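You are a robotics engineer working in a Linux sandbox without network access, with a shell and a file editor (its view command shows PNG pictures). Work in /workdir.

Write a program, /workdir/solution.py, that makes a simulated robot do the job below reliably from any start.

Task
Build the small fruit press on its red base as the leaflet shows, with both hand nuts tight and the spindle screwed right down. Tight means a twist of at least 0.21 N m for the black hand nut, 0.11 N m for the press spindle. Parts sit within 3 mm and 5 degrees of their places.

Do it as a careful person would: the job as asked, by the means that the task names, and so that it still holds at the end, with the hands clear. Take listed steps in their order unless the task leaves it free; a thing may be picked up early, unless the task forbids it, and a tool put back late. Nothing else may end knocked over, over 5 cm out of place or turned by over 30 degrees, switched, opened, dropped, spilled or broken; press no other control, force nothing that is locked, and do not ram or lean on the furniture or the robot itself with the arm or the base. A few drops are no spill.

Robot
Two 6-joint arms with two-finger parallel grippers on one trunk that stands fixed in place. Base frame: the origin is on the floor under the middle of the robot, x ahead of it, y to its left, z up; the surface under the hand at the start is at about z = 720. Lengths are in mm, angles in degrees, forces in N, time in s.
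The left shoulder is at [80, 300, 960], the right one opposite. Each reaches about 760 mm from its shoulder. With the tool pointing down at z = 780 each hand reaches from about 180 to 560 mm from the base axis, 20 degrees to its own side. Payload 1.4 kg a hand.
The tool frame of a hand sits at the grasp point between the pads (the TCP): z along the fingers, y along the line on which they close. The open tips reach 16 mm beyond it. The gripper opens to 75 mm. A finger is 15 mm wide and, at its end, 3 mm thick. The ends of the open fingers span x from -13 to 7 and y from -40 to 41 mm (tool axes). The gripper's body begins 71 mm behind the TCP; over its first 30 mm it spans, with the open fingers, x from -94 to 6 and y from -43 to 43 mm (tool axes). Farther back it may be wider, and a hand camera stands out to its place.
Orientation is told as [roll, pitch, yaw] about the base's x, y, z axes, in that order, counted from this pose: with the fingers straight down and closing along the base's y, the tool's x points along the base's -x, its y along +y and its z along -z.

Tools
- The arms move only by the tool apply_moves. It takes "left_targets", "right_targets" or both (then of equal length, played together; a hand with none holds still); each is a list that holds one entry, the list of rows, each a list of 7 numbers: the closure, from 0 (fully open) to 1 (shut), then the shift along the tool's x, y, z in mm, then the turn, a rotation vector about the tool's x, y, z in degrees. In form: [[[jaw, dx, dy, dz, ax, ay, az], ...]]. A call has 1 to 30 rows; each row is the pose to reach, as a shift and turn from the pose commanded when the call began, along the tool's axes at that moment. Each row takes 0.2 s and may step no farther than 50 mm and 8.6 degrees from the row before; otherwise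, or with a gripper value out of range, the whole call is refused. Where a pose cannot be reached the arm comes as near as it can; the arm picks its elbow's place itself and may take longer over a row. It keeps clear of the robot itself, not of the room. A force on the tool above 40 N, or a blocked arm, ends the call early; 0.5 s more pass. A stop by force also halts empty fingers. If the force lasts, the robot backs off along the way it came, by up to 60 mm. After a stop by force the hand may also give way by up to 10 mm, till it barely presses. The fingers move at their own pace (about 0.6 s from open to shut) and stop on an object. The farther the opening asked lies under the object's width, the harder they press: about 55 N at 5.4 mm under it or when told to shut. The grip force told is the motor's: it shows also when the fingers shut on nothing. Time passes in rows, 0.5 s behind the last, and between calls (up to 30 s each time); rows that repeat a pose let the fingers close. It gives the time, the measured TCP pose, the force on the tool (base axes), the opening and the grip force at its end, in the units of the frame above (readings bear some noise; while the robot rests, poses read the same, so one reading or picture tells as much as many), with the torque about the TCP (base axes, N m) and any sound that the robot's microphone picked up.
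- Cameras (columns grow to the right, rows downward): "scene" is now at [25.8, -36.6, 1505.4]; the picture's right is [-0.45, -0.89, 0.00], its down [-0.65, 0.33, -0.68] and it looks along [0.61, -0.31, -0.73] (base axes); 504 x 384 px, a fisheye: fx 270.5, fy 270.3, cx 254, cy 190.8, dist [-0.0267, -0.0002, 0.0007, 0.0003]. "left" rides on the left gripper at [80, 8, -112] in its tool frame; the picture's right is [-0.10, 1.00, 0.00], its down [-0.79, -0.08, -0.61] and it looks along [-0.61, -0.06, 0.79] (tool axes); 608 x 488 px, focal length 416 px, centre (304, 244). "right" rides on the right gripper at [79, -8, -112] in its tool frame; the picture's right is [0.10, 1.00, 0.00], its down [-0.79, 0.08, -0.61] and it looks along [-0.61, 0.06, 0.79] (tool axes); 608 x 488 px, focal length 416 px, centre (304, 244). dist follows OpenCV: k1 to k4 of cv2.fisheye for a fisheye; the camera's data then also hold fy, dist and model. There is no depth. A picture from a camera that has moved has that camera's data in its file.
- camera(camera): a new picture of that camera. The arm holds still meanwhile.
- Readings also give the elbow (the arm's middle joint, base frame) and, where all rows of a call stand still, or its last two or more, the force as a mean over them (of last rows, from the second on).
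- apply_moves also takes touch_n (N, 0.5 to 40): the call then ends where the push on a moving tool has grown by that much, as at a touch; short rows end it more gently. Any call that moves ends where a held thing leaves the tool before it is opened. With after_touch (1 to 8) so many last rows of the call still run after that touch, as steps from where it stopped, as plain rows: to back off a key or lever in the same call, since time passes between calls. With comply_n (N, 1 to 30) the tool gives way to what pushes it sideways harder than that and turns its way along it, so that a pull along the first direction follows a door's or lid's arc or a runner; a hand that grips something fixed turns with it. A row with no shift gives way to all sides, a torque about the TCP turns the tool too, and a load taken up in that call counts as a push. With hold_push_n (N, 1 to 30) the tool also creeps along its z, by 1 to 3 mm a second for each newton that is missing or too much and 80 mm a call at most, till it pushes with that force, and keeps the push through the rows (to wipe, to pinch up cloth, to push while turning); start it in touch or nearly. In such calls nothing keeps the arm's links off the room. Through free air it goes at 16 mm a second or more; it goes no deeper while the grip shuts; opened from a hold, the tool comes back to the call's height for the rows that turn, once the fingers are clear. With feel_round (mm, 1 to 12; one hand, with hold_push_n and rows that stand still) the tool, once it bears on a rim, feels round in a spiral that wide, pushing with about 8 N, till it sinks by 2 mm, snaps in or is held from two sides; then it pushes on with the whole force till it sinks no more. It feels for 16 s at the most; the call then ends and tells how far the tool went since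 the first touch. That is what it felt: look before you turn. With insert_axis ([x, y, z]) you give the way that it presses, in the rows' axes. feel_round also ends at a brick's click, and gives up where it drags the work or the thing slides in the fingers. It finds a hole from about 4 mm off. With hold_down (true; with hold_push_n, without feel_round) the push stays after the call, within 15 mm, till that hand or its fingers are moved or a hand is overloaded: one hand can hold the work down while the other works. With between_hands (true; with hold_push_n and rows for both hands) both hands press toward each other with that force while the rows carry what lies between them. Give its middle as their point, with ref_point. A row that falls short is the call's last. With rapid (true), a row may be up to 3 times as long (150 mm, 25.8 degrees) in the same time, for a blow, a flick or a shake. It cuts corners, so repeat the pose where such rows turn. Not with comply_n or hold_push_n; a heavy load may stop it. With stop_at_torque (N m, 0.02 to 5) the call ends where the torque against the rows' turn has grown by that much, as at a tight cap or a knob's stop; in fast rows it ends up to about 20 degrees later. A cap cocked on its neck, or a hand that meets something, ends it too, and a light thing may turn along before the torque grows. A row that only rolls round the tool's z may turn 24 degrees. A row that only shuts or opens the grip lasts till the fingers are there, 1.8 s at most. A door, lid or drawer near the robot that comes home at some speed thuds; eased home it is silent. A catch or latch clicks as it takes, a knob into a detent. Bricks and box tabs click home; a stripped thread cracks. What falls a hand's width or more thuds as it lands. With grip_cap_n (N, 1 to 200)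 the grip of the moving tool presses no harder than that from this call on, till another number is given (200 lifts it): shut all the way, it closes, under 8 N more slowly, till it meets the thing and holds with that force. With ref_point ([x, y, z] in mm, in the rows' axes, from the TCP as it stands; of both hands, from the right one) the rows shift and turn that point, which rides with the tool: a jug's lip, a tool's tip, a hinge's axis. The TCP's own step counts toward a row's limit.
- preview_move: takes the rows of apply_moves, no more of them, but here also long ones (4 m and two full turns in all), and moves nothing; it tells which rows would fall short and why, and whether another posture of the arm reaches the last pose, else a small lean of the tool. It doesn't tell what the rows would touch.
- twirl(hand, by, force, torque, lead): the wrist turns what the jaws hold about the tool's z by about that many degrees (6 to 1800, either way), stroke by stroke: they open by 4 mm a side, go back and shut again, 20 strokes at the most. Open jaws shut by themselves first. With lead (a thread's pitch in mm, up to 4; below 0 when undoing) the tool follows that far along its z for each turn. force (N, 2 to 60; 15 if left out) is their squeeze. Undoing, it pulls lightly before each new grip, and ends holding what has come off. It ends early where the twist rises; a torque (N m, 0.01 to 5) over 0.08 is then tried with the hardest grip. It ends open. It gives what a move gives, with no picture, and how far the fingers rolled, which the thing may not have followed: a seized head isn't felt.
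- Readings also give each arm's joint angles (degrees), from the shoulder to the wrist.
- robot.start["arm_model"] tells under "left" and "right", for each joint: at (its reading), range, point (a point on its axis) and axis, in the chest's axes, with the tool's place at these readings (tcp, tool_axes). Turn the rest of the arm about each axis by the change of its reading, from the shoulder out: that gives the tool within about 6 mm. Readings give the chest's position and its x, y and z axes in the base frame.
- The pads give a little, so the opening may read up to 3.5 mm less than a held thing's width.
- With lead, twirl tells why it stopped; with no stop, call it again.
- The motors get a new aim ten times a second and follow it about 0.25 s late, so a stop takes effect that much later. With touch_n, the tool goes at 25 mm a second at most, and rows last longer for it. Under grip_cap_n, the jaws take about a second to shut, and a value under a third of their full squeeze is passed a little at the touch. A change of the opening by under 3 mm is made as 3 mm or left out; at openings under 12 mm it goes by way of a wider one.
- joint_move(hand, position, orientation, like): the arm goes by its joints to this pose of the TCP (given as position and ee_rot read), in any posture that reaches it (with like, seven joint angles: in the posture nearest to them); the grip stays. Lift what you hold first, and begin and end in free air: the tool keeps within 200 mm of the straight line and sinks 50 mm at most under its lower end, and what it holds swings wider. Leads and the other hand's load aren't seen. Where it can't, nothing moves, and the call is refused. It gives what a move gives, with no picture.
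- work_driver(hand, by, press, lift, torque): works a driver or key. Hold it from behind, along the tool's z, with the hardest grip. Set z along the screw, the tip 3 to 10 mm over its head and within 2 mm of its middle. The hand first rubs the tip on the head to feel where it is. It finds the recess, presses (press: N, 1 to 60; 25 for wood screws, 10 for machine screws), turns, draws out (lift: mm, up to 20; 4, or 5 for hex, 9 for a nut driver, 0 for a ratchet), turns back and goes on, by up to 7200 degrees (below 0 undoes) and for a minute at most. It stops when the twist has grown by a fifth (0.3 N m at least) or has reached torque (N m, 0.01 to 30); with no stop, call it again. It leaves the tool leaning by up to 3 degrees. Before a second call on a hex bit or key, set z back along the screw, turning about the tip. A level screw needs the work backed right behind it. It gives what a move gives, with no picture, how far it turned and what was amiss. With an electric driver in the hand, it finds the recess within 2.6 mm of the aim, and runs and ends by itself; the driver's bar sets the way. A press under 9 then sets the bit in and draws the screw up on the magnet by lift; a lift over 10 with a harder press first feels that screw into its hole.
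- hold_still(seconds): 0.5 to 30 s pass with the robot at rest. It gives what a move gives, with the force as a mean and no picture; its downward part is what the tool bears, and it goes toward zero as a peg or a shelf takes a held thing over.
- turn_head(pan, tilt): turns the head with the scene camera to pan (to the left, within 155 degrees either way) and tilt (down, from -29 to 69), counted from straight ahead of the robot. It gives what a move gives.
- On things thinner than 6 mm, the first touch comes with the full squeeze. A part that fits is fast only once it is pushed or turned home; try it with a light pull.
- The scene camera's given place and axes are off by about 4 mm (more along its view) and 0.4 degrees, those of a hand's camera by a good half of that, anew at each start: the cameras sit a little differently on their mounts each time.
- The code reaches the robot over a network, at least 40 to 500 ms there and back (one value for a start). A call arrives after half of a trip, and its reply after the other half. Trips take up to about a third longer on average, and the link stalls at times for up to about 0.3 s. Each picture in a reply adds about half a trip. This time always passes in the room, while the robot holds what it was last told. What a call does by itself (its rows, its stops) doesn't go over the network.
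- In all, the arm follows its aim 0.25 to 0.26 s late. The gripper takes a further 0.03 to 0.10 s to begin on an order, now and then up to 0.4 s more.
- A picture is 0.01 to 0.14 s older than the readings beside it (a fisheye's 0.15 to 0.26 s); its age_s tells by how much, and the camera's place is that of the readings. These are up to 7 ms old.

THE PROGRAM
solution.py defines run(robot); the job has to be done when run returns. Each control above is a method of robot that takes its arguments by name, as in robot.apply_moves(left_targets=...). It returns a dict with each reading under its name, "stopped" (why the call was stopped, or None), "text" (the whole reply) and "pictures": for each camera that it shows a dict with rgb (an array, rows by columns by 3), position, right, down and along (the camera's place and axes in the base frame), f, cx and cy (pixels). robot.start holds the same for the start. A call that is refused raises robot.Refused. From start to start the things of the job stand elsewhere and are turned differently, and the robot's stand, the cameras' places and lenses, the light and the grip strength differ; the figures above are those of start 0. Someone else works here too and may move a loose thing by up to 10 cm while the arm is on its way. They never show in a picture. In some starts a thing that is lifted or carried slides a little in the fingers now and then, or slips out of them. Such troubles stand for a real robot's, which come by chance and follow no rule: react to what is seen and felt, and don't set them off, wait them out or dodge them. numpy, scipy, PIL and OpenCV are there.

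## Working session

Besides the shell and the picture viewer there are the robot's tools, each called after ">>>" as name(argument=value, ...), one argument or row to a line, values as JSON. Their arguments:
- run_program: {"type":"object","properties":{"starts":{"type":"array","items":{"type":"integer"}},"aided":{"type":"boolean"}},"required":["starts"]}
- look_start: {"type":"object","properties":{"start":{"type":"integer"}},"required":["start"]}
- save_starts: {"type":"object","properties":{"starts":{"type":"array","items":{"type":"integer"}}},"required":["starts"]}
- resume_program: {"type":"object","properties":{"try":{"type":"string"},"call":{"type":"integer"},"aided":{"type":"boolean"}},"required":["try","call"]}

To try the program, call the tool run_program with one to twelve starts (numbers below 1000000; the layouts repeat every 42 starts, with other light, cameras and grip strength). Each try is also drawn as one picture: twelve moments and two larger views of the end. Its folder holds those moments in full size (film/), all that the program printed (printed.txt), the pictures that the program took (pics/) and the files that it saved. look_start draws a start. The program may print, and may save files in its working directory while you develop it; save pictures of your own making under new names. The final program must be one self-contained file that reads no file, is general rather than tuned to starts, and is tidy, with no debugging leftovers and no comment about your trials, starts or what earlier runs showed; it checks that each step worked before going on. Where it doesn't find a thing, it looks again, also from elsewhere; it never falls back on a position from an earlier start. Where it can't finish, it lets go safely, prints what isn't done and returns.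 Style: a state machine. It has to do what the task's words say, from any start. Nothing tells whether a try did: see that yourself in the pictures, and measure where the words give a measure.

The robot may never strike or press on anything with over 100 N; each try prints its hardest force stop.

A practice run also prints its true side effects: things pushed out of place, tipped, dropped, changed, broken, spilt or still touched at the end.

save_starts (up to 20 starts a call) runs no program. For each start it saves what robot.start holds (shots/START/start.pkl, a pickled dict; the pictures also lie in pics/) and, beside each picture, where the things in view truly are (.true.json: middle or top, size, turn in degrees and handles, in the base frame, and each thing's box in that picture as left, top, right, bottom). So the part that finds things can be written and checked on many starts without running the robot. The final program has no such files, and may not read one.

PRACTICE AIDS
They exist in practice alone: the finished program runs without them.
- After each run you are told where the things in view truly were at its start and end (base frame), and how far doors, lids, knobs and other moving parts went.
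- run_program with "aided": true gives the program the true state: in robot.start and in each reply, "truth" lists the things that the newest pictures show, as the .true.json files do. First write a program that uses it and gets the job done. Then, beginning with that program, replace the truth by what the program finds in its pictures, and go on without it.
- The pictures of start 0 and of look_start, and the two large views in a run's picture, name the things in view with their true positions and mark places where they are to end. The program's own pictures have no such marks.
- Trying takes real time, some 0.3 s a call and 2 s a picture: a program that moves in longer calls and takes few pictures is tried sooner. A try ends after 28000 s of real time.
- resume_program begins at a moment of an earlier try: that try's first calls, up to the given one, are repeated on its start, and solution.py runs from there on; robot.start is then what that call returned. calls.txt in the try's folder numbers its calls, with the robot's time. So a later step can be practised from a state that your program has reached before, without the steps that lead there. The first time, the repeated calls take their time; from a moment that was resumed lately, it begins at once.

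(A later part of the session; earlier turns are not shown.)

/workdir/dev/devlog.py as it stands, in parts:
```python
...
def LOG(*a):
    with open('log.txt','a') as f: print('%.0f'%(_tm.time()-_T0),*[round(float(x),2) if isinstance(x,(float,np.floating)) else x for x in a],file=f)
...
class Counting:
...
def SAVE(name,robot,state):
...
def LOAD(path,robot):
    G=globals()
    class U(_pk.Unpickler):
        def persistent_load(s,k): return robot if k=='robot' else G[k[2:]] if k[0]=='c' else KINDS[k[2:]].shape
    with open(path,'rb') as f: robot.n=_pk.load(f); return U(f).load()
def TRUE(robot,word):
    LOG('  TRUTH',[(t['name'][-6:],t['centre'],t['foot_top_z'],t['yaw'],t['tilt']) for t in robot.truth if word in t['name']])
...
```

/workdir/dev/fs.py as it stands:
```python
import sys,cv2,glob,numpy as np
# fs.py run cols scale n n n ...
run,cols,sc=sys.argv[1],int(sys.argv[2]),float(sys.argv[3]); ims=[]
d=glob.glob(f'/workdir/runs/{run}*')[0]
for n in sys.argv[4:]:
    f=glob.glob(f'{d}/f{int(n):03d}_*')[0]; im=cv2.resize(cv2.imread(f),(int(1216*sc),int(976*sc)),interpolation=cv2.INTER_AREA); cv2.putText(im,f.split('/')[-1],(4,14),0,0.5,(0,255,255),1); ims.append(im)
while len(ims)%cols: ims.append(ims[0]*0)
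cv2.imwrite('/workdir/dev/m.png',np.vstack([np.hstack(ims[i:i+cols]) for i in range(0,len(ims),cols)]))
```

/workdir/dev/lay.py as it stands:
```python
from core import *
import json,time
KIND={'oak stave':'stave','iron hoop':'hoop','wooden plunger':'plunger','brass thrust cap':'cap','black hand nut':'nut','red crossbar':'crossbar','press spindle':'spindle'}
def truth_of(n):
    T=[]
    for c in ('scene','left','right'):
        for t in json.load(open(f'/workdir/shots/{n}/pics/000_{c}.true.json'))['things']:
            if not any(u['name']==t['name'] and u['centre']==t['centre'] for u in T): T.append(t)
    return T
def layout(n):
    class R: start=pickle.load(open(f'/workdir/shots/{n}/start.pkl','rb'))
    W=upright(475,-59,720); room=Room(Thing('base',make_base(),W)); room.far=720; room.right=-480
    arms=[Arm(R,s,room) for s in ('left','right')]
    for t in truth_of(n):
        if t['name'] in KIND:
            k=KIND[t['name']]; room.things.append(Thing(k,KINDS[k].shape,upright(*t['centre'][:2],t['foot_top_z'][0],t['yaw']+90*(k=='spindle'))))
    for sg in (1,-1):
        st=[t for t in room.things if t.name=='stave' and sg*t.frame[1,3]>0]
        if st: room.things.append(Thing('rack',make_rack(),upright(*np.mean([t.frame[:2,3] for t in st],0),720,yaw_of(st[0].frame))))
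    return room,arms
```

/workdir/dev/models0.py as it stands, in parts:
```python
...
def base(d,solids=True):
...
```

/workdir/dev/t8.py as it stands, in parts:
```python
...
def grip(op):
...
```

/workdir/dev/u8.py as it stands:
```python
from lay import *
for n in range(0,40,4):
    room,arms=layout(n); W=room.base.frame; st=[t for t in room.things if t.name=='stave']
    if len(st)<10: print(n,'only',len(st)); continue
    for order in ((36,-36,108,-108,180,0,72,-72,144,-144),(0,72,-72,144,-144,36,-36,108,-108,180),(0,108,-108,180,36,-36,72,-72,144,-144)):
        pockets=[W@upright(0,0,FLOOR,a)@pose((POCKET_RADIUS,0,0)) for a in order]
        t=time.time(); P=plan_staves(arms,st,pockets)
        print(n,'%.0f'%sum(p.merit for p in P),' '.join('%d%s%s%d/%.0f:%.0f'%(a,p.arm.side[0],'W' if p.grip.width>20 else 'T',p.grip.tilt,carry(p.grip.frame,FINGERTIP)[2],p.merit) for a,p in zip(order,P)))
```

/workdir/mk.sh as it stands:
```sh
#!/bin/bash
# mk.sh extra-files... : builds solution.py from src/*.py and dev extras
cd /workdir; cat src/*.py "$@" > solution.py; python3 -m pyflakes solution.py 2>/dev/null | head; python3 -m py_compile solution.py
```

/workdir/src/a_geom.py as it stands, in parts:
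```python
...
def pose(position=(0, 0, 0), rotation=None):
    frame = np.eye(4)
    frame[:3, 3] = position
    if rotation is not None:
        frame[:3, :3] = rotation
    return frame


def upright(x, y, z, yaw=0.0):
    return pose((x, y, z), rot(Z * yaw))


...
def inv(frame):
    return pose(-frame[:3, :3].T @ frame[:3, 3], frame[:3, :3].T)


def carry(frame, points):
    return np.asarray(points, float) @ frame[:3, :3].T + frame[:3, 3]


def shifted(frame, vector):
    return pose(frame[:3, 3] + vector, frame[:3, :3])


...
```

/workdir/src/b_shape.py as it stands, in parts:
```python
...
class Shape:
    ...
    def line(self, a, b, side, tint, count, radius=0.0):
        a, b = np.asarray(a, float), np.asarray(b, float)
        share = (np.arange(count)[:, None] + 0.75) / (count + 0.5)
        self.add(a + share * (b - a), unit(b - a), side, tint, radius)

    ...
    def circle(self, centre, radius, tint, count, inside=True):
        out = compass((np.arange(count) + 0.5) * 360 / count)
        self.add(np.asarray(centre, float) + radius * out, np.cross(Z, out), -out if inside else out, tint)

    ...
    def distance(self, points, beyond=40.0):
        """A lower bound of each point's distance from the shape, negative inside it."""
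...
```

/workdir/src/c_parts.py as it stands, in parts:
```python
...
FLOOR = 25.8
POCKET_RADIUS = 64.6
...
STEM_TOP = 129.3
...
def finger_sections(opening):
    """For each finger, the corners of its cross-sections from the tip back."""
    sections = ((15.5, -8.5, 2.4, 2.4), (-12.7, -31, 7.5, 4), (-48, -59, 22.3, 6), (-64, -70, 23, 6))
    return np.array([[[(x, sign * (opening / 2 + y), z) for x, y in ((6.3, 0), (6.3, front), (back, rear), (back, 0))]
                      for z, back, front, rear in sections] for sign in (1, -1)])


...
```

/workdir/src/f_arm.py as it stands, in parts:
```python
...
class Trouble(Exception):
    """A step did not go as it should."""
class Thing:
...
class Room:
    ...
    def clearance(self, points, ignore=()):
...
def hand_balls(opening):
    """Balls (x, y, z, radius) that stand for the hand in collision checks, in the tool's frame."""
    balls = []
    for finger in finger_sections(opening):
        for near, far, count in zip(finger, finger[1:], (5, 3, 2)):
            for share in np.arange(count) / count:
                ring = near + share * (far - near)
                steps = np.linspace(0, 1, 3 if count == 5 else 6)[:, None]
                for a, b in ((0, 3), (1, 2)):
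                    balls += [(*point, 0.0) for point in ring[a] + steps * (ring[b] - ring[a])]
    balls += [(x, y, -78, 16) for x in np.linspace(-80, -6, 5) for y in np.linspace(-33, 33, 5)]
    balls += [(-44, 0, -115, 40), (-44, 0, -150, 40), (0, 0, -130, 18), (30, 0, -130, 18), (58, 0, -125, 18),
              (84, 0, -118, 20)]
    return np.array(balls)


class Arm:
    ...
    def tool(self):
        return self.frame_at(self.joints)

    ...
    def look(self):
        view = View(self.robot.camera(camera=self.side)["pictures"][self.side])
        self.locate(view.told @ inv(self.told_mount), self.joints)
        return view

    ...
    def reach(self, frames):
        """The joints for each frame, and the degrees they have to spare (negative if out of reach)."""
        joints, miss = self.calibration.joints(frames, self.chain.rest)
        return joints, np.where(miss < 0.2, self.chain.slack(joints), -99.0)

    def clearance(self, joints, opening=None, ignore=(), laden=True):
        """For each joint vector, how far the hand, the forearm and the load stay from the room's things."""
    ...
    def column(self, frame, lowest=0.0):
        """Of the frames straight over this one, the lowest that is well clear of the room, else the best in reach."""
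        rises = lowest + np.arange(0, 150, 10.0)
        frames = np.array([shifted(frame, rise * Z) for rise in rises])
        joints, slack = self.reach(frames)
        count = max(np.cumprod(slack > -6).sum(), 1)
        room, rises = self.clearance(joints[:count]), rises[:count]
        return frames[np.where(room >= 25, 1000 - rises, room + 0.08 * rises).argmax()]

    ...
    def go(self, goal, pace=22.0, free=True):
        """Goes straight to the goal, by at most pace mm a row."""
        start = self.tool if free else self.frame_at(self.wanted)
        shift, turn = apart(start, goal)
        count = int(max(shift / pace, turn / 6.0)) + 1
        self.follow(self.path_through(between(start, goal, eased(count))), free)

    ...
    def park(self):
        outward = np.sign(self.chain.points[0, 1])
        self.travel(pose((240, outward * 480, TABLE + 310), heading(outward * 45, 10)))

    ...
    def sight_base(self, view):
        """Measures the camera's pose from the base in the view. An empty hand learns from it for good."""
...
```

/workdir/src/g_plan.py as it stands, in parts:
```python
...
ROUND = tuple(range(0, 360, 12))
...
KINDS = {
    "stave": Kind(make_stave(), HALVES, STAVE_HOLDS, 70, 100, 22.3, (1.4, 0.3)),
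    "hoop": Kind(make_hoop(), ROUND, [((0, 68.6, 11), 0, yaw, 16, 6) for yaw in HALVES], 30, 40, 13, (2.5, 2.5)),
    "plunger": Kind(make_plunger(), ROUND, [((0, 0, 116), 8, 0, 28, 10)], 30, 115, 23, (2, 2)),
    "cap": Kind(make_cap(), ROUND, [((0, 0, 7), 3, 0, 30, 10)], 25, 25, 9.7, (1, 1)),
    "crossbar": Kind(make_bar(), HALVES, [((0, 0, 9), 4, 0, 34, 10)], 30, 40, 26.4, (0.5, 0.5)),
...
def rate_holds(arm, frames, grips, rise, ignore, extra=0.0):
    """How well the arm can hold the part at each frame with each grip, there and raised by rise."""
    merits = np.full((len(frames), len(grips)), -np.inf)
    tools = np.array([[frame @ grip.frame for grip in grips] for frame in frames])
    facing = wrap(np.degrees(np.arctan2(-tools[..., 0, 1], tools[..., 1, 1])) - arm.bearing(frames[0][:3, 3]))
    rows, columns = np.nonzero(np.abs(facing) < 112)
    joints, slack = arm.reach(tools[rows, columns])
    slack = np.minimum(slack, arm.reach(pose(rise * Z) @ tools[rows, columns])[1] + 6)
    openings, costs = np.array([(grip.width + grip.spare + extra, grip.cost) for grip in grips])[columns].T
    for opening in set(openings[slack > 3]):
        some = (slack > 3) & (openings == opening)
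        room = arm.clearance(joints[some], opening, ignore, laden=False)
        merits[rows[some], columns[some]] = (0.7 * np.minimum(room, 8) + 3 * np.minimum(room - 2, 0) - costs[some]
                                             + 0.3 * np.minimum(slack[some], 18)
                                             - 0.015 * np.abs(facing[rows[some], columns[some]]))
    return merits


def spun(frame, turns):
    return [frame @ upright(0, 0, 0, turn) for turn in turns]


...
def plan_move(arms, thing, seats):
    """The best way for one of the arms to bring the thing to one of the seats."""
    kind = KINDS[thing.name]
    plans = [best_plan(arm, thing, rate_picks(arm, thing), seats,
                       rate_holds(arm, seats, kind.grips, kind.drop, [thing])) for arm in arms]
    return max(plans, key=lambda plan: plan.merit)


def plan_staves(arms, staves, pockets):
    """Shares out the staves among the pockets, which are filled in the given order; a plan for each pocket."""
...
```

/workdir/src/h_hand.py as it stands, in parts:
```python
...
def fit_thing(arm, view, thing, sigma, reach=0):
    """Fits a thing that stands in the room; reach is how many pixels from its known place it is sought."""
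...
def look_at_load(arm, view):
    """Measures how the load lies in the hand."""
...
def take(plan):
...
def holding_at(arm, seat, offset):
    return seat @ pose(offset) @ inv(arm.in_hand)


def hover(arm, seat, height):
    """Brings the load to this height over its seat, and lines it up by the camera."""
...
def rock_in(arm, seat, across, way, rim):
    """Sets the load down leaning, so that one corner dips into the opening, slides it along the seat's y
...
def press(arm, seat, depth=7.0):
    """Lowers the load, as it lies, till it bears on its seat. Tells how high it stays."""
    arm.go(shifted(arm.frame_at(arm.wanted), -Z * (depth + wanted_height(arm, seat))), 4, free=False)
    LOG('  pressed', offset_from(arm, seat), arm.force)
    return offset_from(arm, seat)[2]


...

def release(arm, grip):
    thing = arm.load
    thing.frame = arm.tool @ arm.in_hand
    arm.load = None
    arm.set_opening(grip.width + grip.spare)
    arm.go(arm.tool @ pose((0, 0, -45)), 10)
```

```bash
cd /workdir; ls -l --time-style=full-iso runs/007_start0/printed.txt runs/007_start1/printed.txt runs/007_start0/solution.py runs/007_start1/solution.py; tail -3 runs/007_start*/calls.txt; head -3 runs/007_start*/log.txt | cut -c1-100; tail -n1 runs/007_start*/log.txt | cut -c1-100
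python3 - <<'E'
import re
p='src/c_parts.py'; s=open(p).read()
s=s.replace('''    sections = ((15.5, -8.5, 2.4, 2.4), (-12.7, -31, 7.5, 4), (-48, -59, 22.3, 6), (-64, -70, 23, 6))
    return np.array([[[(x, sign * (opening / 2 + y), z) for x, y in ((6.3, 0), (6.3, front), (back, rear), (back, 0))]
                      for z, back, front, rear in sections] for sign in (1, -1)])''','''    sections = ((15.5, -8.5, 2.4), (-12.7, -31, 7.5), (-48, -64, 22.3), (-64, -74, 23))
    return np.array([[[(x, sign * (opening / 2 + y), z) for x, y in ((6.3, 0), (6.3, thick), (back, thick), (back, 0))]
                      for z, back, thick in sections] for sign in (1, -1)])''')
open(p,'w').write(s)
p='src/f_arm.py'; s=open(p).read()
s=s.replace("count = max(np.cumprod(slack > -6).sum(), 1)","count = max(np.cumprod(slack > 3).sum(), 1)")
open(p,'w').write(s)
p='src/g_plan.py'; s=open(p).read()
s=s.replace("tools[rows, columns])[1] + 6)","tools[rows, columns])[1])")
open(p,'w').write(s)
E
cd dev; sed -i 's/for order in ((36,-36,108,-108,180,0,72,-72,144,-144),.*/for order in ((36,-36,108,-108,180,0,72,-72,144,-144),(0,72,-72,36,-36,144,-144,108,-108,180),(0,36,-36,72,-72,108,-108,144,-144,180)):/' u8.py; python3 u8.py
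```

```text
-rw-r--r-- 1 agent agent 5879 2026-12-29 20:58:39.520094724 +0000 runs/007_start0/printed.txt
-rw-r--r-- 1 agent agent 4281 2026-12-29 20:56:42.571860163 +0000 runs/007_start0/solution.py
-rw-r--r-- 1 agent agent 5875 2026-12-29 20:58:41.303118416 +0000 runs/007_start1/printed.txt
-rw-r--r-- 1 agent agent 4281 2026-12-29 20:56:42.409355609 +0000 runs/007_start1/solution.py
0 77 36rW25/64:13 -36rW30/64:11 108rW40/65:5 -108rW5/63:13 180lW20/64:12 0rW25/85:-1 72rW25/85:-1 -72rT10/77:6 144rT20/78:9 -144lT25/78:9
0 69 0rW25/64:13 72rW40/65:6 -72rW5/63:10 36rW30/85:-2 -36rW25/85:-2 144lW20/64:13 -144rW10/63:15 108rT35/79:4 -108rW10/84:4 180lT25/78:8
0 49 0rW25/64:13 36rW30/85:-2 -36rW25/85:-2 72rW25/85:-1 -72rT10/77:6 108lT35/79:3 -108lT40/65:3 144rT30/64:9 -144rT0/77:11 180lT25/78:8
4 69 36rW25/64:13 -36rW30/64:11 108rW40/65:4 -108rW5/63:11 180lW30/64:12 0rW25/85:-1 72rW25/85:-1 -72rT10/77:6 144lW20/84:7 -144lT30/64:8
4 61 0rW25/64:13 72rW40/65:5 -72rW5/63:7 36rW30/85:-1 -36rW25/85:-2 144lW30/64:12 -144rW10/63:15 108lT35/79:3 -108rT35/79:3 180lT30/64:7
4 40 0rW25/64:13 36rW30/85:-1 -36lW40/86:-9 72rW25/85:-1 -72rT10/77:6 108lT35/79:3 -108lT40/65:3 144rT30/64:9 -144rT0/77:11 180lT30/64:7
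8 76 36rW25/64:13 -36rW30/64:11 108rW40/65:5 -108rW5/63:13 180lW20/64:13 0rW25/85:-1 72rW25/85:-1 -72rT10/77:6 144rT20/78:9 -144lT25/78:9
8 69 0rW25/64:13 72rW40/65:6 -72rW5/63:9 36rW25/85:-1 -36rW25/85:-2 144lW20/64:13 -144rW10/63:15 108rT35/79:4 -108rW10/84:4 180lT25/78:8
8 48 0rW25/64:13 36rW25/85:-0 -36rW25/85:-3 72rW25/85:-1 -72rT10/77:6 108lT35/79:3 -108lT40/65:3 144rT30/64:9 -144rT0/77:11 180lT25/78:8
12 74 36rW25/64:13 -36rW30/64:11 108lT35/79:3 -108rW5/63:13 180lW20/64:12 0rW25/85:-1 72rW25/85:-1 -72rT10/77:6 144rT20/78:9 -144lT30/64:8
12 67 0rW25/64:13 72rW40/65:6 -72rW5/63:10 36rW25/85:-1 -36rW25/85:-2 144lW15/63:14 -144rW5/63:15 108lT35/79:2 -108rW10/84:4 180lT30/64:7
12 47 0rW25/64:13 36rW25/85:-1 -36rW25/85:-2 72rW25/85:-1 -72rT10/77:6 108lT35/79:3 -108lT40/65:3 144rT30/64:9 -144lT30/64:9 180lT25/78:8
16 74 36rW25/64:13 -36rW30/64:11 108lT35/79:3 -108rW5/63:13 180lW20/64:13 0rW25/85:-1 72rW25/85:-1 -72rT10/77:6 144rT20/78:9 -144lT30/64:8
16 67 0rW25/64:12 72rW40/65:6 -72rW5/63:10 36rW25/85:-1 -36rW25/85:-2 144lW15/63:14 -144rW10/63:15 108lT35/79:2 -108rW10/84:4 180lT30/64:7
16 48 0rW25/64:13 36rW25/85:-1 -36rW25/85:-2 72rW25/85:-1 -72rT10/77:6 108lT35/79:3 -108lT40/65:3 144rT30/64:9 -144lT30/64:9 180rT20/78:8
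20 75 36rW25/64:13 -36rW30/64:11 108rW40/65:5 -108rW5/63:13 180lW20/64:13 0rW25/85:-1 72rW25/85:-1 -72rT10/77:6 144lW20/84:7 -144lT25/78:9
20 68 0rW25/64:13 72rW40/65:6 -72rW5/63:10 36rW25/85:-0 -36rW25/85:-2 144lW20/64:13 -144rW10/63:15 108lT35/79:3 -108rT35/79:3 180lT25/78:8
20 49 0rW25/64:13 36rW25/85:-0 -36rW25/85:-2 72rW25/85:-1 -72rT10/77:6 108rT35/79:4 -108lT40/65:3 144rT30/64:9 -144lT30/64:9 180lT25/78:8
24 73 36rW25/64:13 -36rW30/64:12 108rW40/65:5 -108rW5/63:13 180lW25/64:12 0rW25/85:-1 72rW25/85:-2 -72rT10/77:6 144lW20/84:7 -144lT30/64:8
24 68 0rW25/64:13 72rW40/65:6 -72rW5/63:10 36rW25/85:-0 -36rW25/85:-3 144lW25/64:13 -144rW10/63:15 108lT35/79:3 -108rW10/84:5 180lT25/78:8
24 47 0rW25/64:13 36rW25/85:-0 -36rW25/85:-2 72rW25/85:-1 -72rT10/77:6 108lT35/79:3 -108lT40/65:2 144rT30/64:9 -144lT30/64:9 180lT25/78:8
28 75 36rW25/64:13 -36rW30/64:11 108rW40/65:5 -108rW5/63:13 180lW25/64:12 0rW25/85:-1 72rW25/85:-1 -72rT10/77:6 144rT25/78:9 -144lT25/78:9
28 68 0rW25/64:13 72rW40/65:6 -72rW5/63:10 36rW25/85:-1 -36rW25/85:-3 144lW25/64:13 -144rW10/63:15 108lT35/79:3 -108rW10/84:4 180lT25/78:8
28 48 0rW30/64:11 36rW25/85:-1 -36rW25/85:-2 72rW25/85:-1 -72rT10/77:6 108lT35/79:3 -108lT40/65:3 144rT30/64:9 -144rT0/77:11 180lT25/78:8
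32 75 36rW25/64:13 -36rW30/64:10 108rW40/65:5 -108rW5/63:13 180lW25/64:12 0rW25/85:-1 72rW25/85:-1 -72rT10/77:6 144rT25/78:9 -144lT25/78:9
32 68 0rW25/64:12 72rW40/65:6 -72rW5/63:10 36rW25/85:-0 -36rW25/85:-2 144lW25/64:13 -144rW10/63:15 108lT35/79:3 -108rW10/84:4 180lT25/78:8
32 48 0rW25/64:13 36rW25/85:-0 -36rW25/85:-2 72rW25/85:-1 -72rT10/77:6 108lT35/79:3 -108lT40/65:3 144rT30/64:9 -144lT30/64:9 180lT25/78:8
36 69 36rW25/64:13 -36lW40/65:7 108rT35/79:4 -108rW5/63:13 180lW30/64:12 0rW25/85:-1 72rW25/85:-1 -72rT10/77:6 144lW20/84:6 -144lT25/78:8
36 62 0rW25/64:13 72rW40/65:6 -72rW5/63:10 36rW25/85:-0 -36lW40/86:-9 144lW20/64:14 -144rW10/63:15 108lT35/79:3 -108rT35/79:3 180lT25/64:7
36 41 0rW25/64:13 36rW25/85:-0 -36lW40/86:-9 72rW25/85:-1 -72rT10/77:6 108rT35/79:4 -108rW10/84:4 144lW20/84:6 -144lT30/64:9 180lT25/78:8tail: option used in invalid context -- 3
head: cannot open 'runs/007_start*/log.txt' for reading: No such file or directory
tail: cannot open 'runs/007_start*/log.txt' for reading: No such file or directory
```

```bash
cd /workdir/dev; cat > v1.py <<'E'
from lay import *
room,arms=layout(0); W=room.base.frame; st=[t for t in room.things if t.name=='stave']
order=(36,-36,108,-108,180,0,72,-72,144,-144)
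pockets=[W@upright(0,0,FLOOR,a)@pose((POCKET_RADIUS,0,0)) for a in order]
P=plan_staves(arms,st,pockets)
for a,p in zip(order,P):
    room.things.remove(p.thing)
    T=p.seat@p.grip.frame; j,s=p.arm.reach(T); op=p.grip.width+p.grip.spare
    b=hand_balls(op); pts=carry(T,b[:,:3]); c=room.clearance(pts)-b[:,3]; i=c.argmin()
    cb=room.base.shape.distance(carry(inv(W),pts))-b[:,3]; k=cb.argmin()
    print(a,p.arm.side,p.grip.width,p.grip.tilt,'slack',s.round(),p.arm.reach(shifted(T,100*Z))[1].round(),'clear',c[i].round(1),b[i],'base',cb[k].round(1),b[k])
    room.things.append(Thing('stave',KINDS['stave'].shape,p.seat))
E
python3 v1.py
```

```text
36 right 31 25 slack 40.0 18.0 clear 27.9 [-43.  33. -78.  16.] base 0.0 [ -44.    0. -115.   40.]
-36 right 31 30 slack 41.0 20.0 clear 17.5 [  6.3   34.87 -36.23   0.  ] base 0.0 [ -44.    0. -115.   40.]
108 right 31 40 slack 38.0 18.0 clear 7.3 [-80. -33. -78.  16.] base 0.0 [ -44.    0. -115.   40.]
-108 right 31 5 slack 33.0 12.0 clear 11.0 [ -6. -33. -78.  16.] base 0.0 [ -44.    0. -115.   40.]
180 left 31 20 slack 39.0 17.0 clear 22.5 [-26.5   23.98  -7.06   0.  ] base 0.0 [ -44.    0. -115.   40.]
0 right 31 25 slack 37.0 9.0 clear 1.1 [ 6.3  21.94  4.22  0.  ] base 0.0 [ -44.    0. -115.   40.]
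72 right 31 25 slack 38.0 9.0 clear 1.1 [  6.3  -21.94   4.22   0.  ] base 0.0 [ -44.    0. -115.   40.]
-72 right 12 10 slack 32.0 8.0 clear 2.5 [-22.     9.    -1.42   0.  ] base 0.0 [ -44.    0. -115.   40.]
144 right 12 20 slack 52.0 31.0 clear 4.0 [-17.5   -9.     4.22   0.  ] base 0.0 [ -44.    0. -115.   40.]
-144 left 12 25 slack 41.0 18.0 clear 4.5 [-17.5    9.     4.22   0.  ] base 0.0 [ -44.    0. -115.   40.]
```

```bash
cd /workdir/dev; sed -i 's/room.base.shape.distance(carry(inv(W),pts))/room.base.shape.distance(carry(inv(W),pts),200.)/' v1.py; echo "    if a==72: print(carry(inv(T),carry(W,[(0,106,202),(0,106,176)])), T[:3,3])" >> v1.py; python3 v1.py; python3 fs.py 019 2 0.5 46 47
```

```text
36 right 31 25 slack 40.0 18.0 clear 27.9 [-43.  33. -78.  16.] base 27.9 [-43.  33. -78.  16.]
-36 right 31 30 slack 41.0 20.0 clear 17.5 [  6.3   34.87 -36.23   0.  ] base 28.3 [-43. -33. -78.  16.]
108 right 31 40 slack 38.0 18.0 clear 7.3 [-80. -33. -78.  16.] base 7.3 [-80. -33. -78.  16.]
-108 right 31 5 slack 33.0 12.0 clear 11.0 [ -6. -33. -78.  16.] base 11.0 [ -6. -33. -78.  16.]
180 left 31 20 slack 39.0 17.0 clear 22.5 [-26.5   23.98  -7.06   0.  ] base 38.5 [ 6.3 17.5 15.5  0. ]
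0 right 31 25 slack 37.0 9.0 clear 1.1 [ 6.3  21.94  4.22  0.  ] base 55.5 [ -6. -33. -78.  16.]
72 right 31 25 slack 38.0 9.0 clear 1.1 [  6.3  -21.94   4.22   0.  ] base 1.2 [-53.    34.87 -36.23   0.  ]
[[-67.4   32.76 -53.51]
 [-56.42  32.76 -29.94]] [494.26   0.29 845.02]
-72 right 12 10 slack 32.0 8.0 clear 2.5 [-22.     9.    -1.42   0.  ] base 4.0 [ -6. -33. -78.  16.]
144 right 12 20 slack 52.0 31.0 clear 4.0 [-17.5   -9.     4.22   0.  ] base 17.5 [-80.   0. -78.  16.]
-144 left 12 25 slack 41.0 18.0 clear 4.5 [-17.5    9.     4.22   0.  ] base 27.0 [-80.   0. -78.  16.]
```

View /workdir/dev/m.png

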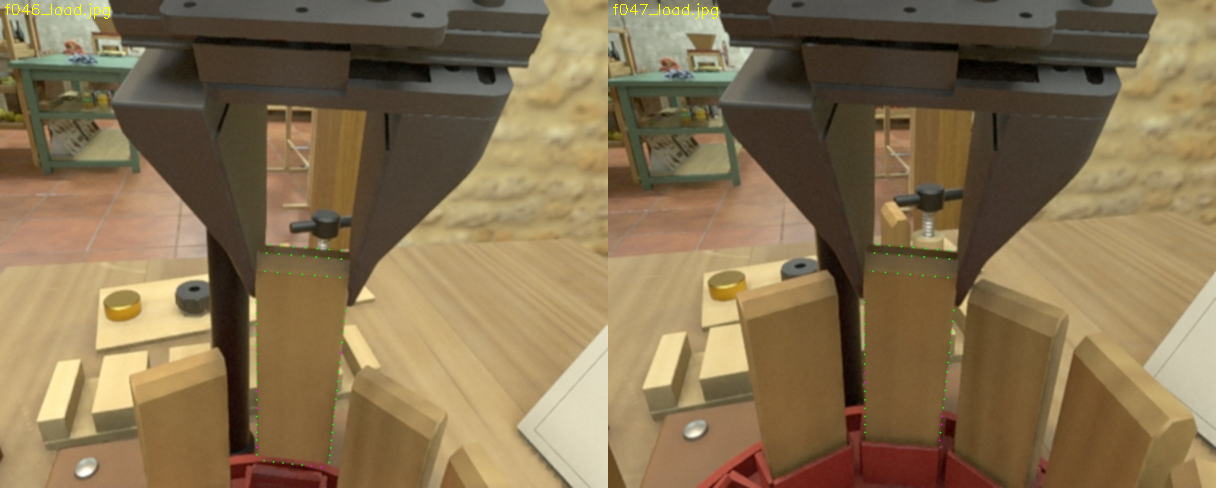

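```bash
cd /workdir; python3 - <<'E'
p='src/f_arm.py'; s=open(p).read()
s=s.replace("balls += [(*point, 0.0) for point in","balls += [(*point, 0.08 * max(-point[2] - 5, 0)) for point in")
open(p,'w').write(s)
E
cd dev; sed -i 's/for order in ((36.*/for order in ((36,-36,108,-108,180,0,72,-72,144,-144),(72,-36,-108,144,36,0,-72,108,-144,180),(72,0,-72,144,-144,36,-36,108,-108,180),(72,-36,-108,180,36,0,-72,108,144,-144)):/; s/range(0,40,4)/(0,4,12,36)/' u8.py; python3 u8.py
```

```text
0 74 36rW25/64:13 -36rW30/64:11 108rW40/65:3 -108rW5/63:13 180lW20/64:12 0rW25/85:-1 72rW30/85:-1 -72rT10/77:6 144rT20/78:9 -144lT25/78:9
0 67 72rW40/65:6 -36rW30/64:11 -108rW5/63:13 144lW20/64:13 36rW30/85:-1 0rW25/85:-1 -72rT10/77:6 108lT35/79:1 -144rT0/77:11 180lT25/78:8
0 66 72rW40/65:6 0rW25/64:13 -72rW5/63:10 144lW20/64:13 -144rW10/63:15 36rW30/85:-2 -36rW25/85:-2 108lT35/79:1 -108rW10/84:4 180lT25/78:8
0 68 72rW40/65:4 -36rW30/64:11 -108rW5/63:13 180rW10/63:14 36rW25/85:-0 0rW25/85:-1 -72rT10/77:6 108lT40/65:3 144rT20/78:9 -144lT25/78:9
4 65 36rW25/64:13 -36rW30/64:12 108lT40/65:3 -108rW5/63:9 180lW30/64:12 0rW25/85:-1 72rW30/85:-2 -72rT10/77:6 144lW20/84:7 -144lT25/78:6
4 59 72rW40/65:6 -36rW30/64:12 -108rW5/63:9 144lW30/64:12 36rW25/85:-0 0rW25/85:-1 -72rT10/77:6 108lT35/79:1 -144lT30/64:9 180lT25/64:6
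4 55 72rW40/65:5 0rW25/64:13 -72rW5/63:6 144lW30/64:12 -144lT30/64:12 36rW30/85:-1 -36rW25/85:-2 108lT35/79:1 -108rW10/84:4 180lT25/64:6
4 59 72rW40/65:6 -36rW30/64:12 -108rW5/63:9 180lW30/64:12 36rW25/85:-0 0rW25/85:-1 -72rT10/77:6 108lT40/65:3 144lW20/84:7 -144lT25/78:6
12 71 36rW25/64:13 -36rW30/64:12 108lT40/65:3 -108rW5/63:12 180lW20/64:12 0rW25/85:-1 72rW30/85:-2 -72rT10/77:6 144rT20/78:9 -144lT25/78:7
12 65 72rW40/65:6 -36rW30/64:12 -108rW5/63:12 144lW15/63:14 36rW25/85:-1 0rW25/85:-1 -72rT10/77:6 108lT35/79:0 -144lT30/64:9 180lT25/78:8
12 64 72rW40/65:4 0rW25/64:13 -72rW5/63:9 144lW15/63:14 -144rW10/63:15 36rW30/85:-1 -36rW25/85:-2 108lT35/79:0 -108rW10/84:4 180rT20/78:8
12 65 72rW40/65:4 -36rW30/64:12 -108rW5/63:12 180lW20/64:12 36rW25/85:-1 0rW25/85:-1 -72rT10/77:6 108lT40/65:3 144rT20/78:9 -144lT25/78:9
36 66 36rW25/64:13 -36rW30/64:12 108lT40/65:2 -108rW5/63:12 180lW30/64:12 0rT40/79:-4 72rW30/85:-1 -72rT10/77:6 144lW20/84:6 -144lT25/78:8
36 60 72rW40/65:5 -36rW30/64:12 -108rW5/63:12 144lW30/64:12 36rW25/85:-0 0rW25/85:-1 -72rT10/77:6 108lT35/79:1 -144lT30/64:8 180lW25/85:5
36 58 72rW40/65:5 0rW25/64:13 -72rW5/63:8 144lW20/64:14 -144rW10/63:15 36rW25/85:-0 -36lW40/86:-9 108lT35/79:0 -108rW10/84:4 180lT25/78:8
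36 62 72rW40/65:5 -36rW30/64:12 -108rW5/63:12 180lW30/64:12 36rW25/85:-0 0rW25/85:-1 -72rT10/77:6 108lT40/65:2 144lW20/84:6 -144lT25/78:8
```

```bash
cd /workdir; python3 - <<'E'
p='src/h_hand.py'; s=open(p).read()
s=s.replace('''def release(arm, grip):''','''def insert_stave(arm, seat):
    """Rocks the stave into its pocket, from either side in turn, and presses it down."""
    rim = KINDS["stave"].rim
    for attempt, across in enumerate((0, 0, 0, 0.9, -0.9, -0.9, 0.9, 0, 1.8, -1.8, -1.8, 1.8)):
        landing = rock_in(arm, seat, across, (-1) ** attempt, rim)
        LOG('  rock', attempt, landing, arm.force)
        if landing[2] < rim - 5 and press(arm, seat) < rim - 10:
            return
        arm.go(holding_at(arm, seat, (rim + 7) * Z), 5, free=False)
        look_at_load(arm, arm.look())
    raise Trouble("the stave does not go in")


def release(arm, grip):''')
open(p,'w').write(s)
E
cat > dev/e3.py <<'E'
def move(robot,arms,p):
    a=p.arm; LOG('MOVE',p.thing.name,a.side,p.merit,p.grip.width,p.grip.tilt,p.thing.frame[:3,3],p.seat[:3,3],'t',robot.t)
    for b in arms:
        if b is not a and abs(b.tool[1,3])<450: b.park()
    take(p); hover(a,p.seat,KINDS[p.thing.name].rim+6); (insert_stave if p.thing.name=='stave' else insert)(a,p.seat)
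    release(a,p.grip); p.thing.frame=p.seat; v=a.look(); a.sight_base(v); fit=fit_thing(a,v,p.thing,[2,2,3,2,2,2],10)
def named(room,n): return [t for t in room.things if t.name==n]
def run(robot):
    robot=Counting(robot)
    room,arms=LOAD('/workdir/runs/017_start0/cal.pkl',robot); W=room.base.frame
    pockets=[W@upright(0,0,FLOOR,a)@pose((POCKET_RADIUS,0,0)) for a in (36,-36,108,-108,180,0,72,-72,144,-144)]
    for p in plan_staves(arms,named(room,'stave'),pockets): move(robot,arms,p)
    SAVE('staves',robot,(room,arms))
    move(robot,arms,plan_move(arms,named(room,'hoop')[0],spun(W@pose((0,0,110.8)),range(0,360,36)))); TRUE(robot,'hoop'); SAVE('hoop',robot,(room,arms))
    move(robot,arms,plan_move(arms,named(room,'plunger')[0],spun(W@pose((0,0,FLOOR)),ROUND))); TRUE(robot,'plunger'); SAVE('plunger',robot,(room,arms))
    move(robot,arms,plan_move(arms,named(room,'cap')[0],spun(W@pose((0,0,FLOOR+STEM_TOP)),ROUND))); TRUE(robot,'cap'); SAVE('cap',robot,(room,arms))
E
./mk.sh dev/devlog.py dev/e3.py
```

```text
(no output)
```

>>> resume_program(
  try="017_start0",
  call=48,
  aided=true,
)

```text
start 0: the program crashed; ended at 215 s after 54 calls; force stops 0; side effects: berry stave9 is still touched; picture: runs/020_start0/film.png
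truly, at the start (base frame, mm): brass thrust cap middle [391.0, 213.0, 733.0], turned -81.0 degrees; oak stave middle [388.0, 108.0, 778.0], turned 3.0 degrees; oak stave middle [431.0, 110.0, 778.0], turned 3.0 degrees; iron hoop middle [404.0, -368.0, 730.0], turned -100.0 degrees; oak stave middle [474.0, 112.0, 778.0], turned 3.0 degrees; oak stave middle [517.0, 114.0, 778.0], turned 3.0 degrees; wooden plunger middle [575.0, -355.0, 789.0], turned -92.0 degrees; oak stave middle [383.0, -233.0, 778.0], turned 1.0 degrees; oak stave middle [426.0, -232.0, 778.0], turned 1.0 degrees; oak stave middle [560.0, 116.0, 778.0], turned 3.0 degrees; oak stave middle [469.0, -231.0, 778.0], turned 1.0 degrees; oak stave middle [512.0, -230.0, 778.0], turned 1.0 degrees; oak stave middle [340.0, -234.0, 778.0], turned 1.0 degrees; red crossbar middle [316.0, -37.0, 729.0], turned -95.0 degrees; black hand nut middle [452.0, 211.0, 736.0], turned -81.0 degrees; black hand nut middle [505.0, 244.0, 736.0], turned -81.0 degrees
truly, at the end (base frame, mm): brass thrust cap middle [391.0, 213.0, 733.0], turned -81.0 degrees; oak stave middle [388.0, 108.0, 778.0], turned 3.0 degrees; oak stave middle [431.0, 110.0, 778.0], turned 3.0 degrees; iron hoop middle [404.0, -368.0, 730.0], turned -100.0 degrees; oak stave middle [474.0, 112.0, 778.0], turned 3.0 degrees; oak stave middle [517.0, 114.0, 778.0], turned 3.0 degrees; wooden plunger middle [575.0, -355.0, 789.0], turned -92.0 degrees; oak stave middle [527.0, -96.0, 796.0], turned -36.0 degrees; oak stave middle [527.0, -21.0, 796.0], turned 36.0 degrees; oak stave middle [560.0, 116.0, 778.0], turned 3.0 degrees; oak stave middle [463.0, 8.0, 896.0], turned -72.0 degrees; oak stave middle [512.0, -230.0, 778.0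], turned 2.0 degrees; oak stave middle [340.0, -234.0, 778.0], turned 1.0 degrees; red crossbar middle [316.0, -37.0, 729.0], turned -95.0 degrees; black hand nut middle [452.0, 211.0, 736.0], turned -81.0 degrees; black hand nut middle [505.0, 244.0, 736.0], turned -81.0 degrees
Traceback (most recent call last):
  File "solution.py", line 1385, in run
    for p in plan_staves(arms,named(room,'stave'),pockets): move(robot,arms,p)
                                                            ~~~~^^^^^^^^^^^^^^
  File "solution.py", line 1378, in move
    take(p); hover(a,p.seat,KINDS[p.thing.name].rim+6); (insert_stave if p.thing.name=='stave' else insert)(a,p.seat)
             ~~~~~^^^^^^^^^^^^^^^^^^^^^^^^^^^^^^^^^^^^
  File "solution.py", line 1218, in hover
    arm.settle(holding_at(arm, seat, rise * Z), 1.2)
    ~~~~~~~~~~^^^^^^^^^^^^^^^^^^^^^^^^^^^^^^^^^^^^^^
  File "solution.py", line 919, in settle
    self.go(goal, pace)
    ~~~~~~~^^^^^^^^^^^^
  File "solution.py", line 914, in go
    self.follow(self.path_through(between(start, goal, eased(count))), free)
                ~~~~~~~~~~~~~~~~~^^^^^^^^^^^^^^^^^^^^^^^^^^^^^^^^^^^^
  File "solution.py", line 906, in path_through
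    raise Trouble(f"the {self.side} arm can't reach there")
<run_path>.Trouble: the right arm can't reach there
```

```bash
cd /workdir; grep -v -- '->' runs/020_start0/log.txt | cut -c1-150; cat > dev/frs.py <<'E'
import pickle,sys,glob,numpy as np
np.set_printoptions(precision=2,suppress=True,linewidth=220)
FR=pickle.load(open(glob.glob(f'/workdir/runs/{sys.argv[1]}*/fr.pkl')[0],'rb'))
for f in FR[int(sys.argv[2]):int(sys.argv[3])]: print(f['side'][0],int(f['free']),len(f['path']),'goal',f['path'][-1].round(0),'miss',f['j']-f['path'][-1],'lead',f['cmd']-f['j'],f['load'])
E
python3 dev/frs.py 020 -12 1000
```

```text
6 MOVE stave right 13.02 31 25 [ 426. -232.  728.] [526.26 -21.03 745.8 ] t 0
12   fit stave [-1.3  -3.11 -0.1  -0.03 -0.07  0.24] [40] [0.93]
14   fit stave [ 0.28 -0.27  0.06 -0.03  0.02  0.15] [37] [0.97]
16   grasp err [ 0.17 -0.33  0.32  0.04  0.1  -0.34]
18   opening 29.8
22   lifted [ 423.97 -235.5   875.26] 30.0 [-0.2  1.2 -1. ]
35   load stave [ 0.4   0.17 -0.22 -0.04  0.5   0.01] [57] [0.98] sd [0.47 0.15 0.59 0.2  0.37 0.23] op 30.0
35   base right [-1.16  1.13  0.38  0.11 -0.02 -0.01] [117] [0.82]
35   hover 54.3 [ 1.88  3.81 57.42  0.1   0.16  0.63]
40   load stave [ 0.48  0.16 -0.25 -0.05  0.49  0.01] [55] [0.95] sd [0.49 0.16 0.6  0.21 0.37 0.23] op 30.0
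40   base right [ 1.16  1.03 -0.08  0.14  0.06 -0.  ] [148] [0.81]
40   hover 34.3 [-0.12 -0.15 32.88 -0.11  0.16 -0.23]
42   start [ 0.18 -4.57 31.04 -3.01 -0.06 -0.41]
48   rock 0 [-0.34 -2.99 21.79 -0.74 -0.34 -0.13] [-9.9 -5.3  4.1]
52   load stave [ 0.47  0.15 -0.26 -0.04  0.59  0.  ] [57] [0.98] sd [0.48 0.15 0.59 0.21 0.37 0.23] op 30.0
54   start [-0.2   2.05 28.61  3.01 -0.07 -0.21]
60   rock 1 [-0.62  0.34  6.99  0.32  0.04 -0.01] [-3.4 -1.6 -0.8]
64   pressed [ 0.22  0.14  0.85  0.23 -0.06  0.05] [2.1 0.1 5.3]
68   base right [ 0.47 -1.04  0.42 -0.05 -0.03 -0.04] [199] [0.87]
69   fit stave [-0.68 -0.48 -0.08 -0.19  0.91 -0.06] [57] [0.95]
69 MOVE stave right 12.19 31 25 [ 383. -233.  728.] [526.26 -96.97 745.8 ] t 154.4
74   fit stave [-0.87 -4.3   0.15 -0.19 -0.06  0.18] [42] [0.98]
77   fit stave [-0.21  0.82 -0.   -0.17 -0.05  0.12] [34] [0.89]
79   grasp err [-0.66 -0.74 -0.24  0.02  0.03  0.3 ]
80   opening 30.0
84   lifted [ 381.58 -236.57  857.63] 30.0 [ 3.8  1.9 -1.6]
97   load stave [ 0.6   0.12 -0.73 -0.06  0.56  0.03] [56] [0.97] sd [0.47 0.15 0.59 0.2  0.37 0.23] op 30.0
97   base right [0.16 0.68 0.24 0.25 0.14 0.04] [101] [0.75]
97   hover 54.3 [-1.75  3.21 53.19  0.31  0.75  0.2 ]
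104   load stave [ 0.54  0.15 -0.58 -0.06  0.78  0.01] [53] [0.91] sd [0.49 0.15 0.59 0.2  0.38 0.23] op 30.0
104   base right [-1.01 -0.07  0.34  0.01  0.16  0.06] [117] [0.85]
104   hover 34.3 [ 0.82  0.88 36.15 -0.03  0.14  0.15]
107   start [ 0.85 -2.49 30.   -2.59 -0.08 -0.17]
113   rock 0 [ 0.79 -1.13  6.85 -0.44 -0.15  0.05] [ 5.8  4.3 -1.1]
116   pressed [ 0.84 -0.82 -0.19 -0.18 -0.23  0.37] [2.9 1.8 6.5]
120   base right [ 0.24 -0.06 -0.15  0.08  0.   -0.08] [155] [0.79]
121   fit stave [-0.26  0.35 -0.14  0.08  0.57  0.25] [56] [0.95]
121 MOVE stave right 9.27 31 0 [ 469. -231.  728.] [454.04   2.44 745.8 ] t 192.2
127   fit stave [-1.54 -3.14 -0.28 -0.08 -0.12  0.52] [60] [0.88]
130   fit stave [ 0.33 -0.13  0.12 -0.07  0.   -0.1 ] [59] [0.97]
133   grasp err [ 0.2   0.09  0.51 -0.04 -0.06  0.02]
135   opening 30.0
140   lifted [ 471.35 -233.41  906.3 ] 30.0 [ 0.1 -0.5 -1.1]
150   load stave [ 0.5   0.08  0.35 -0.01  0.31  0.04] [53] [0.98] sd [0.47 0.18 0.68 0.2  0.24 0.23] op 30.0
150   base right [ 0.19 -0.27  1.41 -0.11  0.16  0.07] [383] [0.9]
150   hover 104.3 [ -2.39   9.52 100.05   0.93   0.56  -0.05]
r 0 16 goal [ 26.  50.  66.  49. 109.  61.] miss [-0.    0.19 -0.23  0.31  0.31 -0.13] lead [-0.24 -0.83  0.67 -0.76 -0.4  -0.22] stave
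r 0 6 goal [ 26.  51.  68.  46. 109.  61.] miss [-0.03 -0.67 -0.32  0.86  0.19 -0.48] lead [-0.19  0.89  0.76 -1.31 -0.28  0.14] stave
r 1 3 goal [ 26.  50.  67.  47. 109.  61.] miss [ 0.    0.29 -0.04 -0.1  -0.04  0.07] lead [-0.19 -0.06  0.48 -0.35 -0.06 -0.02] None
r 1 7 goal [ 28.  47.  65.  54. 110.  63.] miss [-0.03  0.01 -0.21  0.1  -0.05 -0.08] lead [ 0.28 -0.66  0.05 -0.05  0.35  0.12] None
r 1 3 goal [ 28.  47.  65.  54. 110.  63.] miss [ 0.   -0.32  0.08  0.27 -0.03 -0.02] lead [ 0.24 -0.33  0.23 -0.27  0.37  0.11] None
r 1 13 goal [ 8. 43. 61. 74. 86.  8.] miss [ 0.09 -0.29  0.08 -0.44  0.3  -0.21] lead [-0.32  0.51 -0.13 -0.04 -0.37 -0.11] None
r 1 6 goal [ 8. 44. 74. 59. 86.  7.] miss [ 0.06  0.06  0.19 -0.11  0.   -0.01] lead [-0.35  0.33  0.3  -0.12 -0.28 -0.16] None
r 1 6 goal [ 8. 47. 78. 52. 86.  7.] miss [-0.12  0.03  0.09  0.33 -0.11 -0.2 ] lead [-0.2   0.33  0.29 -0.5   0.18  0.22] None
r 1 1 goal [ 8. 47. 78. 52. 86.  7.] miss [ 0.   -0.06  0.23 -0.23 -0.03  0.02] lead [ 0.21  0.18 -0.27 -0.08  0.26  0.15] None
r 1 3 goal [ 8. 47. 78. 52. 86.  7.] miss [ 0.    0.23 -0.59  0.26  0.12  0.14] lead [ 0.21 -0.05  0.41 -0.34  0.11  0.  ] None
r 1 13 goal [ 8. 42. 63. 71. 87.  7.] miss [ 0.04  0.26 -0.43  0.1   0.    0.1 ] lead [ 0.1  -0.83  0.25  0.07  0.11 -0.12] stave
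r 1 19 goal [ 32.  52.  41.  84.  86. 105.] miss [-0.1   0.88 -1.14 -0.86 -0.25  0.06] lead [ 0.32 -0.64  1.24  0.97 -0.03  0.1 ] stave
```

```bash
cd /workdir; cat > dev/v2.py <<'E'
import pickle,sys,glob,numpy as np
import matplotlib; matplotlib.use('Agg'); import matplotlib.pyplot as plt
FR=[]
for r in ('017','018','019','020'):
    for g in glob.glob(f'/workdir/runs/{r}*/fr.pkl'): FR+=pickle.load(open(g,'rb'))
FR=[f for f in FR if f['free'] and f['side']=='right']
print(len(FR))
def run(f):
    last=f['j0']; r=np.zeros(6)
    for j in f['path']:
        r=np.where(r*(j-last)<0,0,r)+j-last; last=j
    return r
R=np.array([run(f) for f in FR]); L=np.array([f['cmd']-f['j'] for f in FR]); J=np.array([f['j'] for f in FR]); Wt=np.array([f['w'] for f in FR]); N=np.array([len(f['path']) for f in FR])
fig,ax=plt.subplots(3,4,figsize=(18,11))
for i,k in enumerate((1,2,3)):
    m=np.abs(R[:,k])>0.3; c=np.where(R[:,k]>0,'r','b')
    for a,(x,n) in zip(ax[i],((J[:,2],'j3'),(Wt[:,k],'w'),(R[:,k],'run'),(np.arange(len(FR)),'idx'))):
        a.scatter(x[m],L[m,k],c=c[m],s=np.where(N[m]>12,30,8)); a.set_xlabel(n); a.set_ylabel('lead j%d'%(k+1)); a.grid()
plt.tight_layout(); plt.savefig('dev/m.png',dpi=75)
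E
python3 dev/v2.py
```

```text
Traceback (most recent call last):
  File "/workdir/dev/v2.py", line 2, in <module>
    import matplotlib; matplotlib.use('Agg'); import matplotlib.pyplot as plt
    ^^^^^^^^^^^^^^^^^
ModuleNotFoundError: No module named 'matplotlib'
```

```bash
cd /workdir; cat > dev/plot.py <<'E'
import cv2,numpy as np
def scat(x,y,c=None,s=None,xl='',yl='',W=400,H=300,line=False):
    x=np.asarray(x,float);y=np.asarray(y,float); im=np.full((H,W,3),255,'u1')
    x0,x1,y0,y1=x.min(),x.max()+1e-9,y.min(),y.max()+1e-9
    P=lambda a,b:(int(40+(a-x0)/(x1-x0)*(W-50)),int(H-25-(b-y0)/(y1-y0)*(H-40)))
    def ticks(a,b):
        st=10**np.floor(np.log10((b-a)/3)); st*=5 if (b-a)/st>15 else 2 if (b-a)/st>7 else 1
        return np.arange(np.ceil(a/st)*st,b,st)
    for t in ticks(x0,x1): cv2.line(im,P(t,y0),P(t,y1),(225,)*3); cv2.putText(im,'%.3g'%t,(P(t,y0)[0]-8,H-10),0,0.35,(0,0,0))
    for t in ticks(y0,y1): cv2.line(im,P(x0,t),P(x1,t),(225,)*3); cv2.putText(im,'%.3g'%t,(2,P(x0,t)[1]+3),0,0.35,(0,0,0))
    C={'r':(0,0,255),'b':(255,0,0),'g':(0,160,0),'k':(0,0,0),'m':(255,0,255)}
    for i in range(len(x)):
        cv2.circle(im,P(x[i],y[i]),2 if s is None else int(s[i]),C['k' if c is None else c[i]],-1,cv2.LINE_AA)
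        if line and i: cv2.line(im,P(x[i-1],y[i-1]),P(x[i],y[i]),(150,)*3)
    cv2.putText(im,yl+' vs '+xl,(50,12),0,0.45,(0,0,0)); return im
def sheet(ims,cols,name='/workdir/dev/m.png'):
    ims=list(ims)
    while len(ims)%cols: ims.append(ims[0]*0)
    cv2.imwrite(name,np.vstack([np.hstack(ims[i:i+cols]) for i in range(0,len(ims),cols)]))
E
python3 - <<'E'
s=open('/workdir/dev/v2.py').read()
s=s.replace("import matplotlib; matplotlib.use('Agg'); import matplotlib.pyplot as plt","from plot import *")
s=s[:s.index('fig,ax')]+'''ims=[]
for i,k in enumerate((1,2,3)):
    m=np.abs(R[:,k])>0.3; c=np.where(R[:,k]>0,'r','b')
    for x,n in ((J[:,2],'j3'),(Wt[:,k],'w'),(R[:,k],'run')):
        ims.append(scat(x[m],L[m,k],c[m],np.where(N[m]>12,3,2),n,'lead j%d'%(k+1)))
sheet(ims,3)
'''
open('/workdir/dev/v2.py','w').write(s)
E
python3 dev/v2.py
```

```text
225
```

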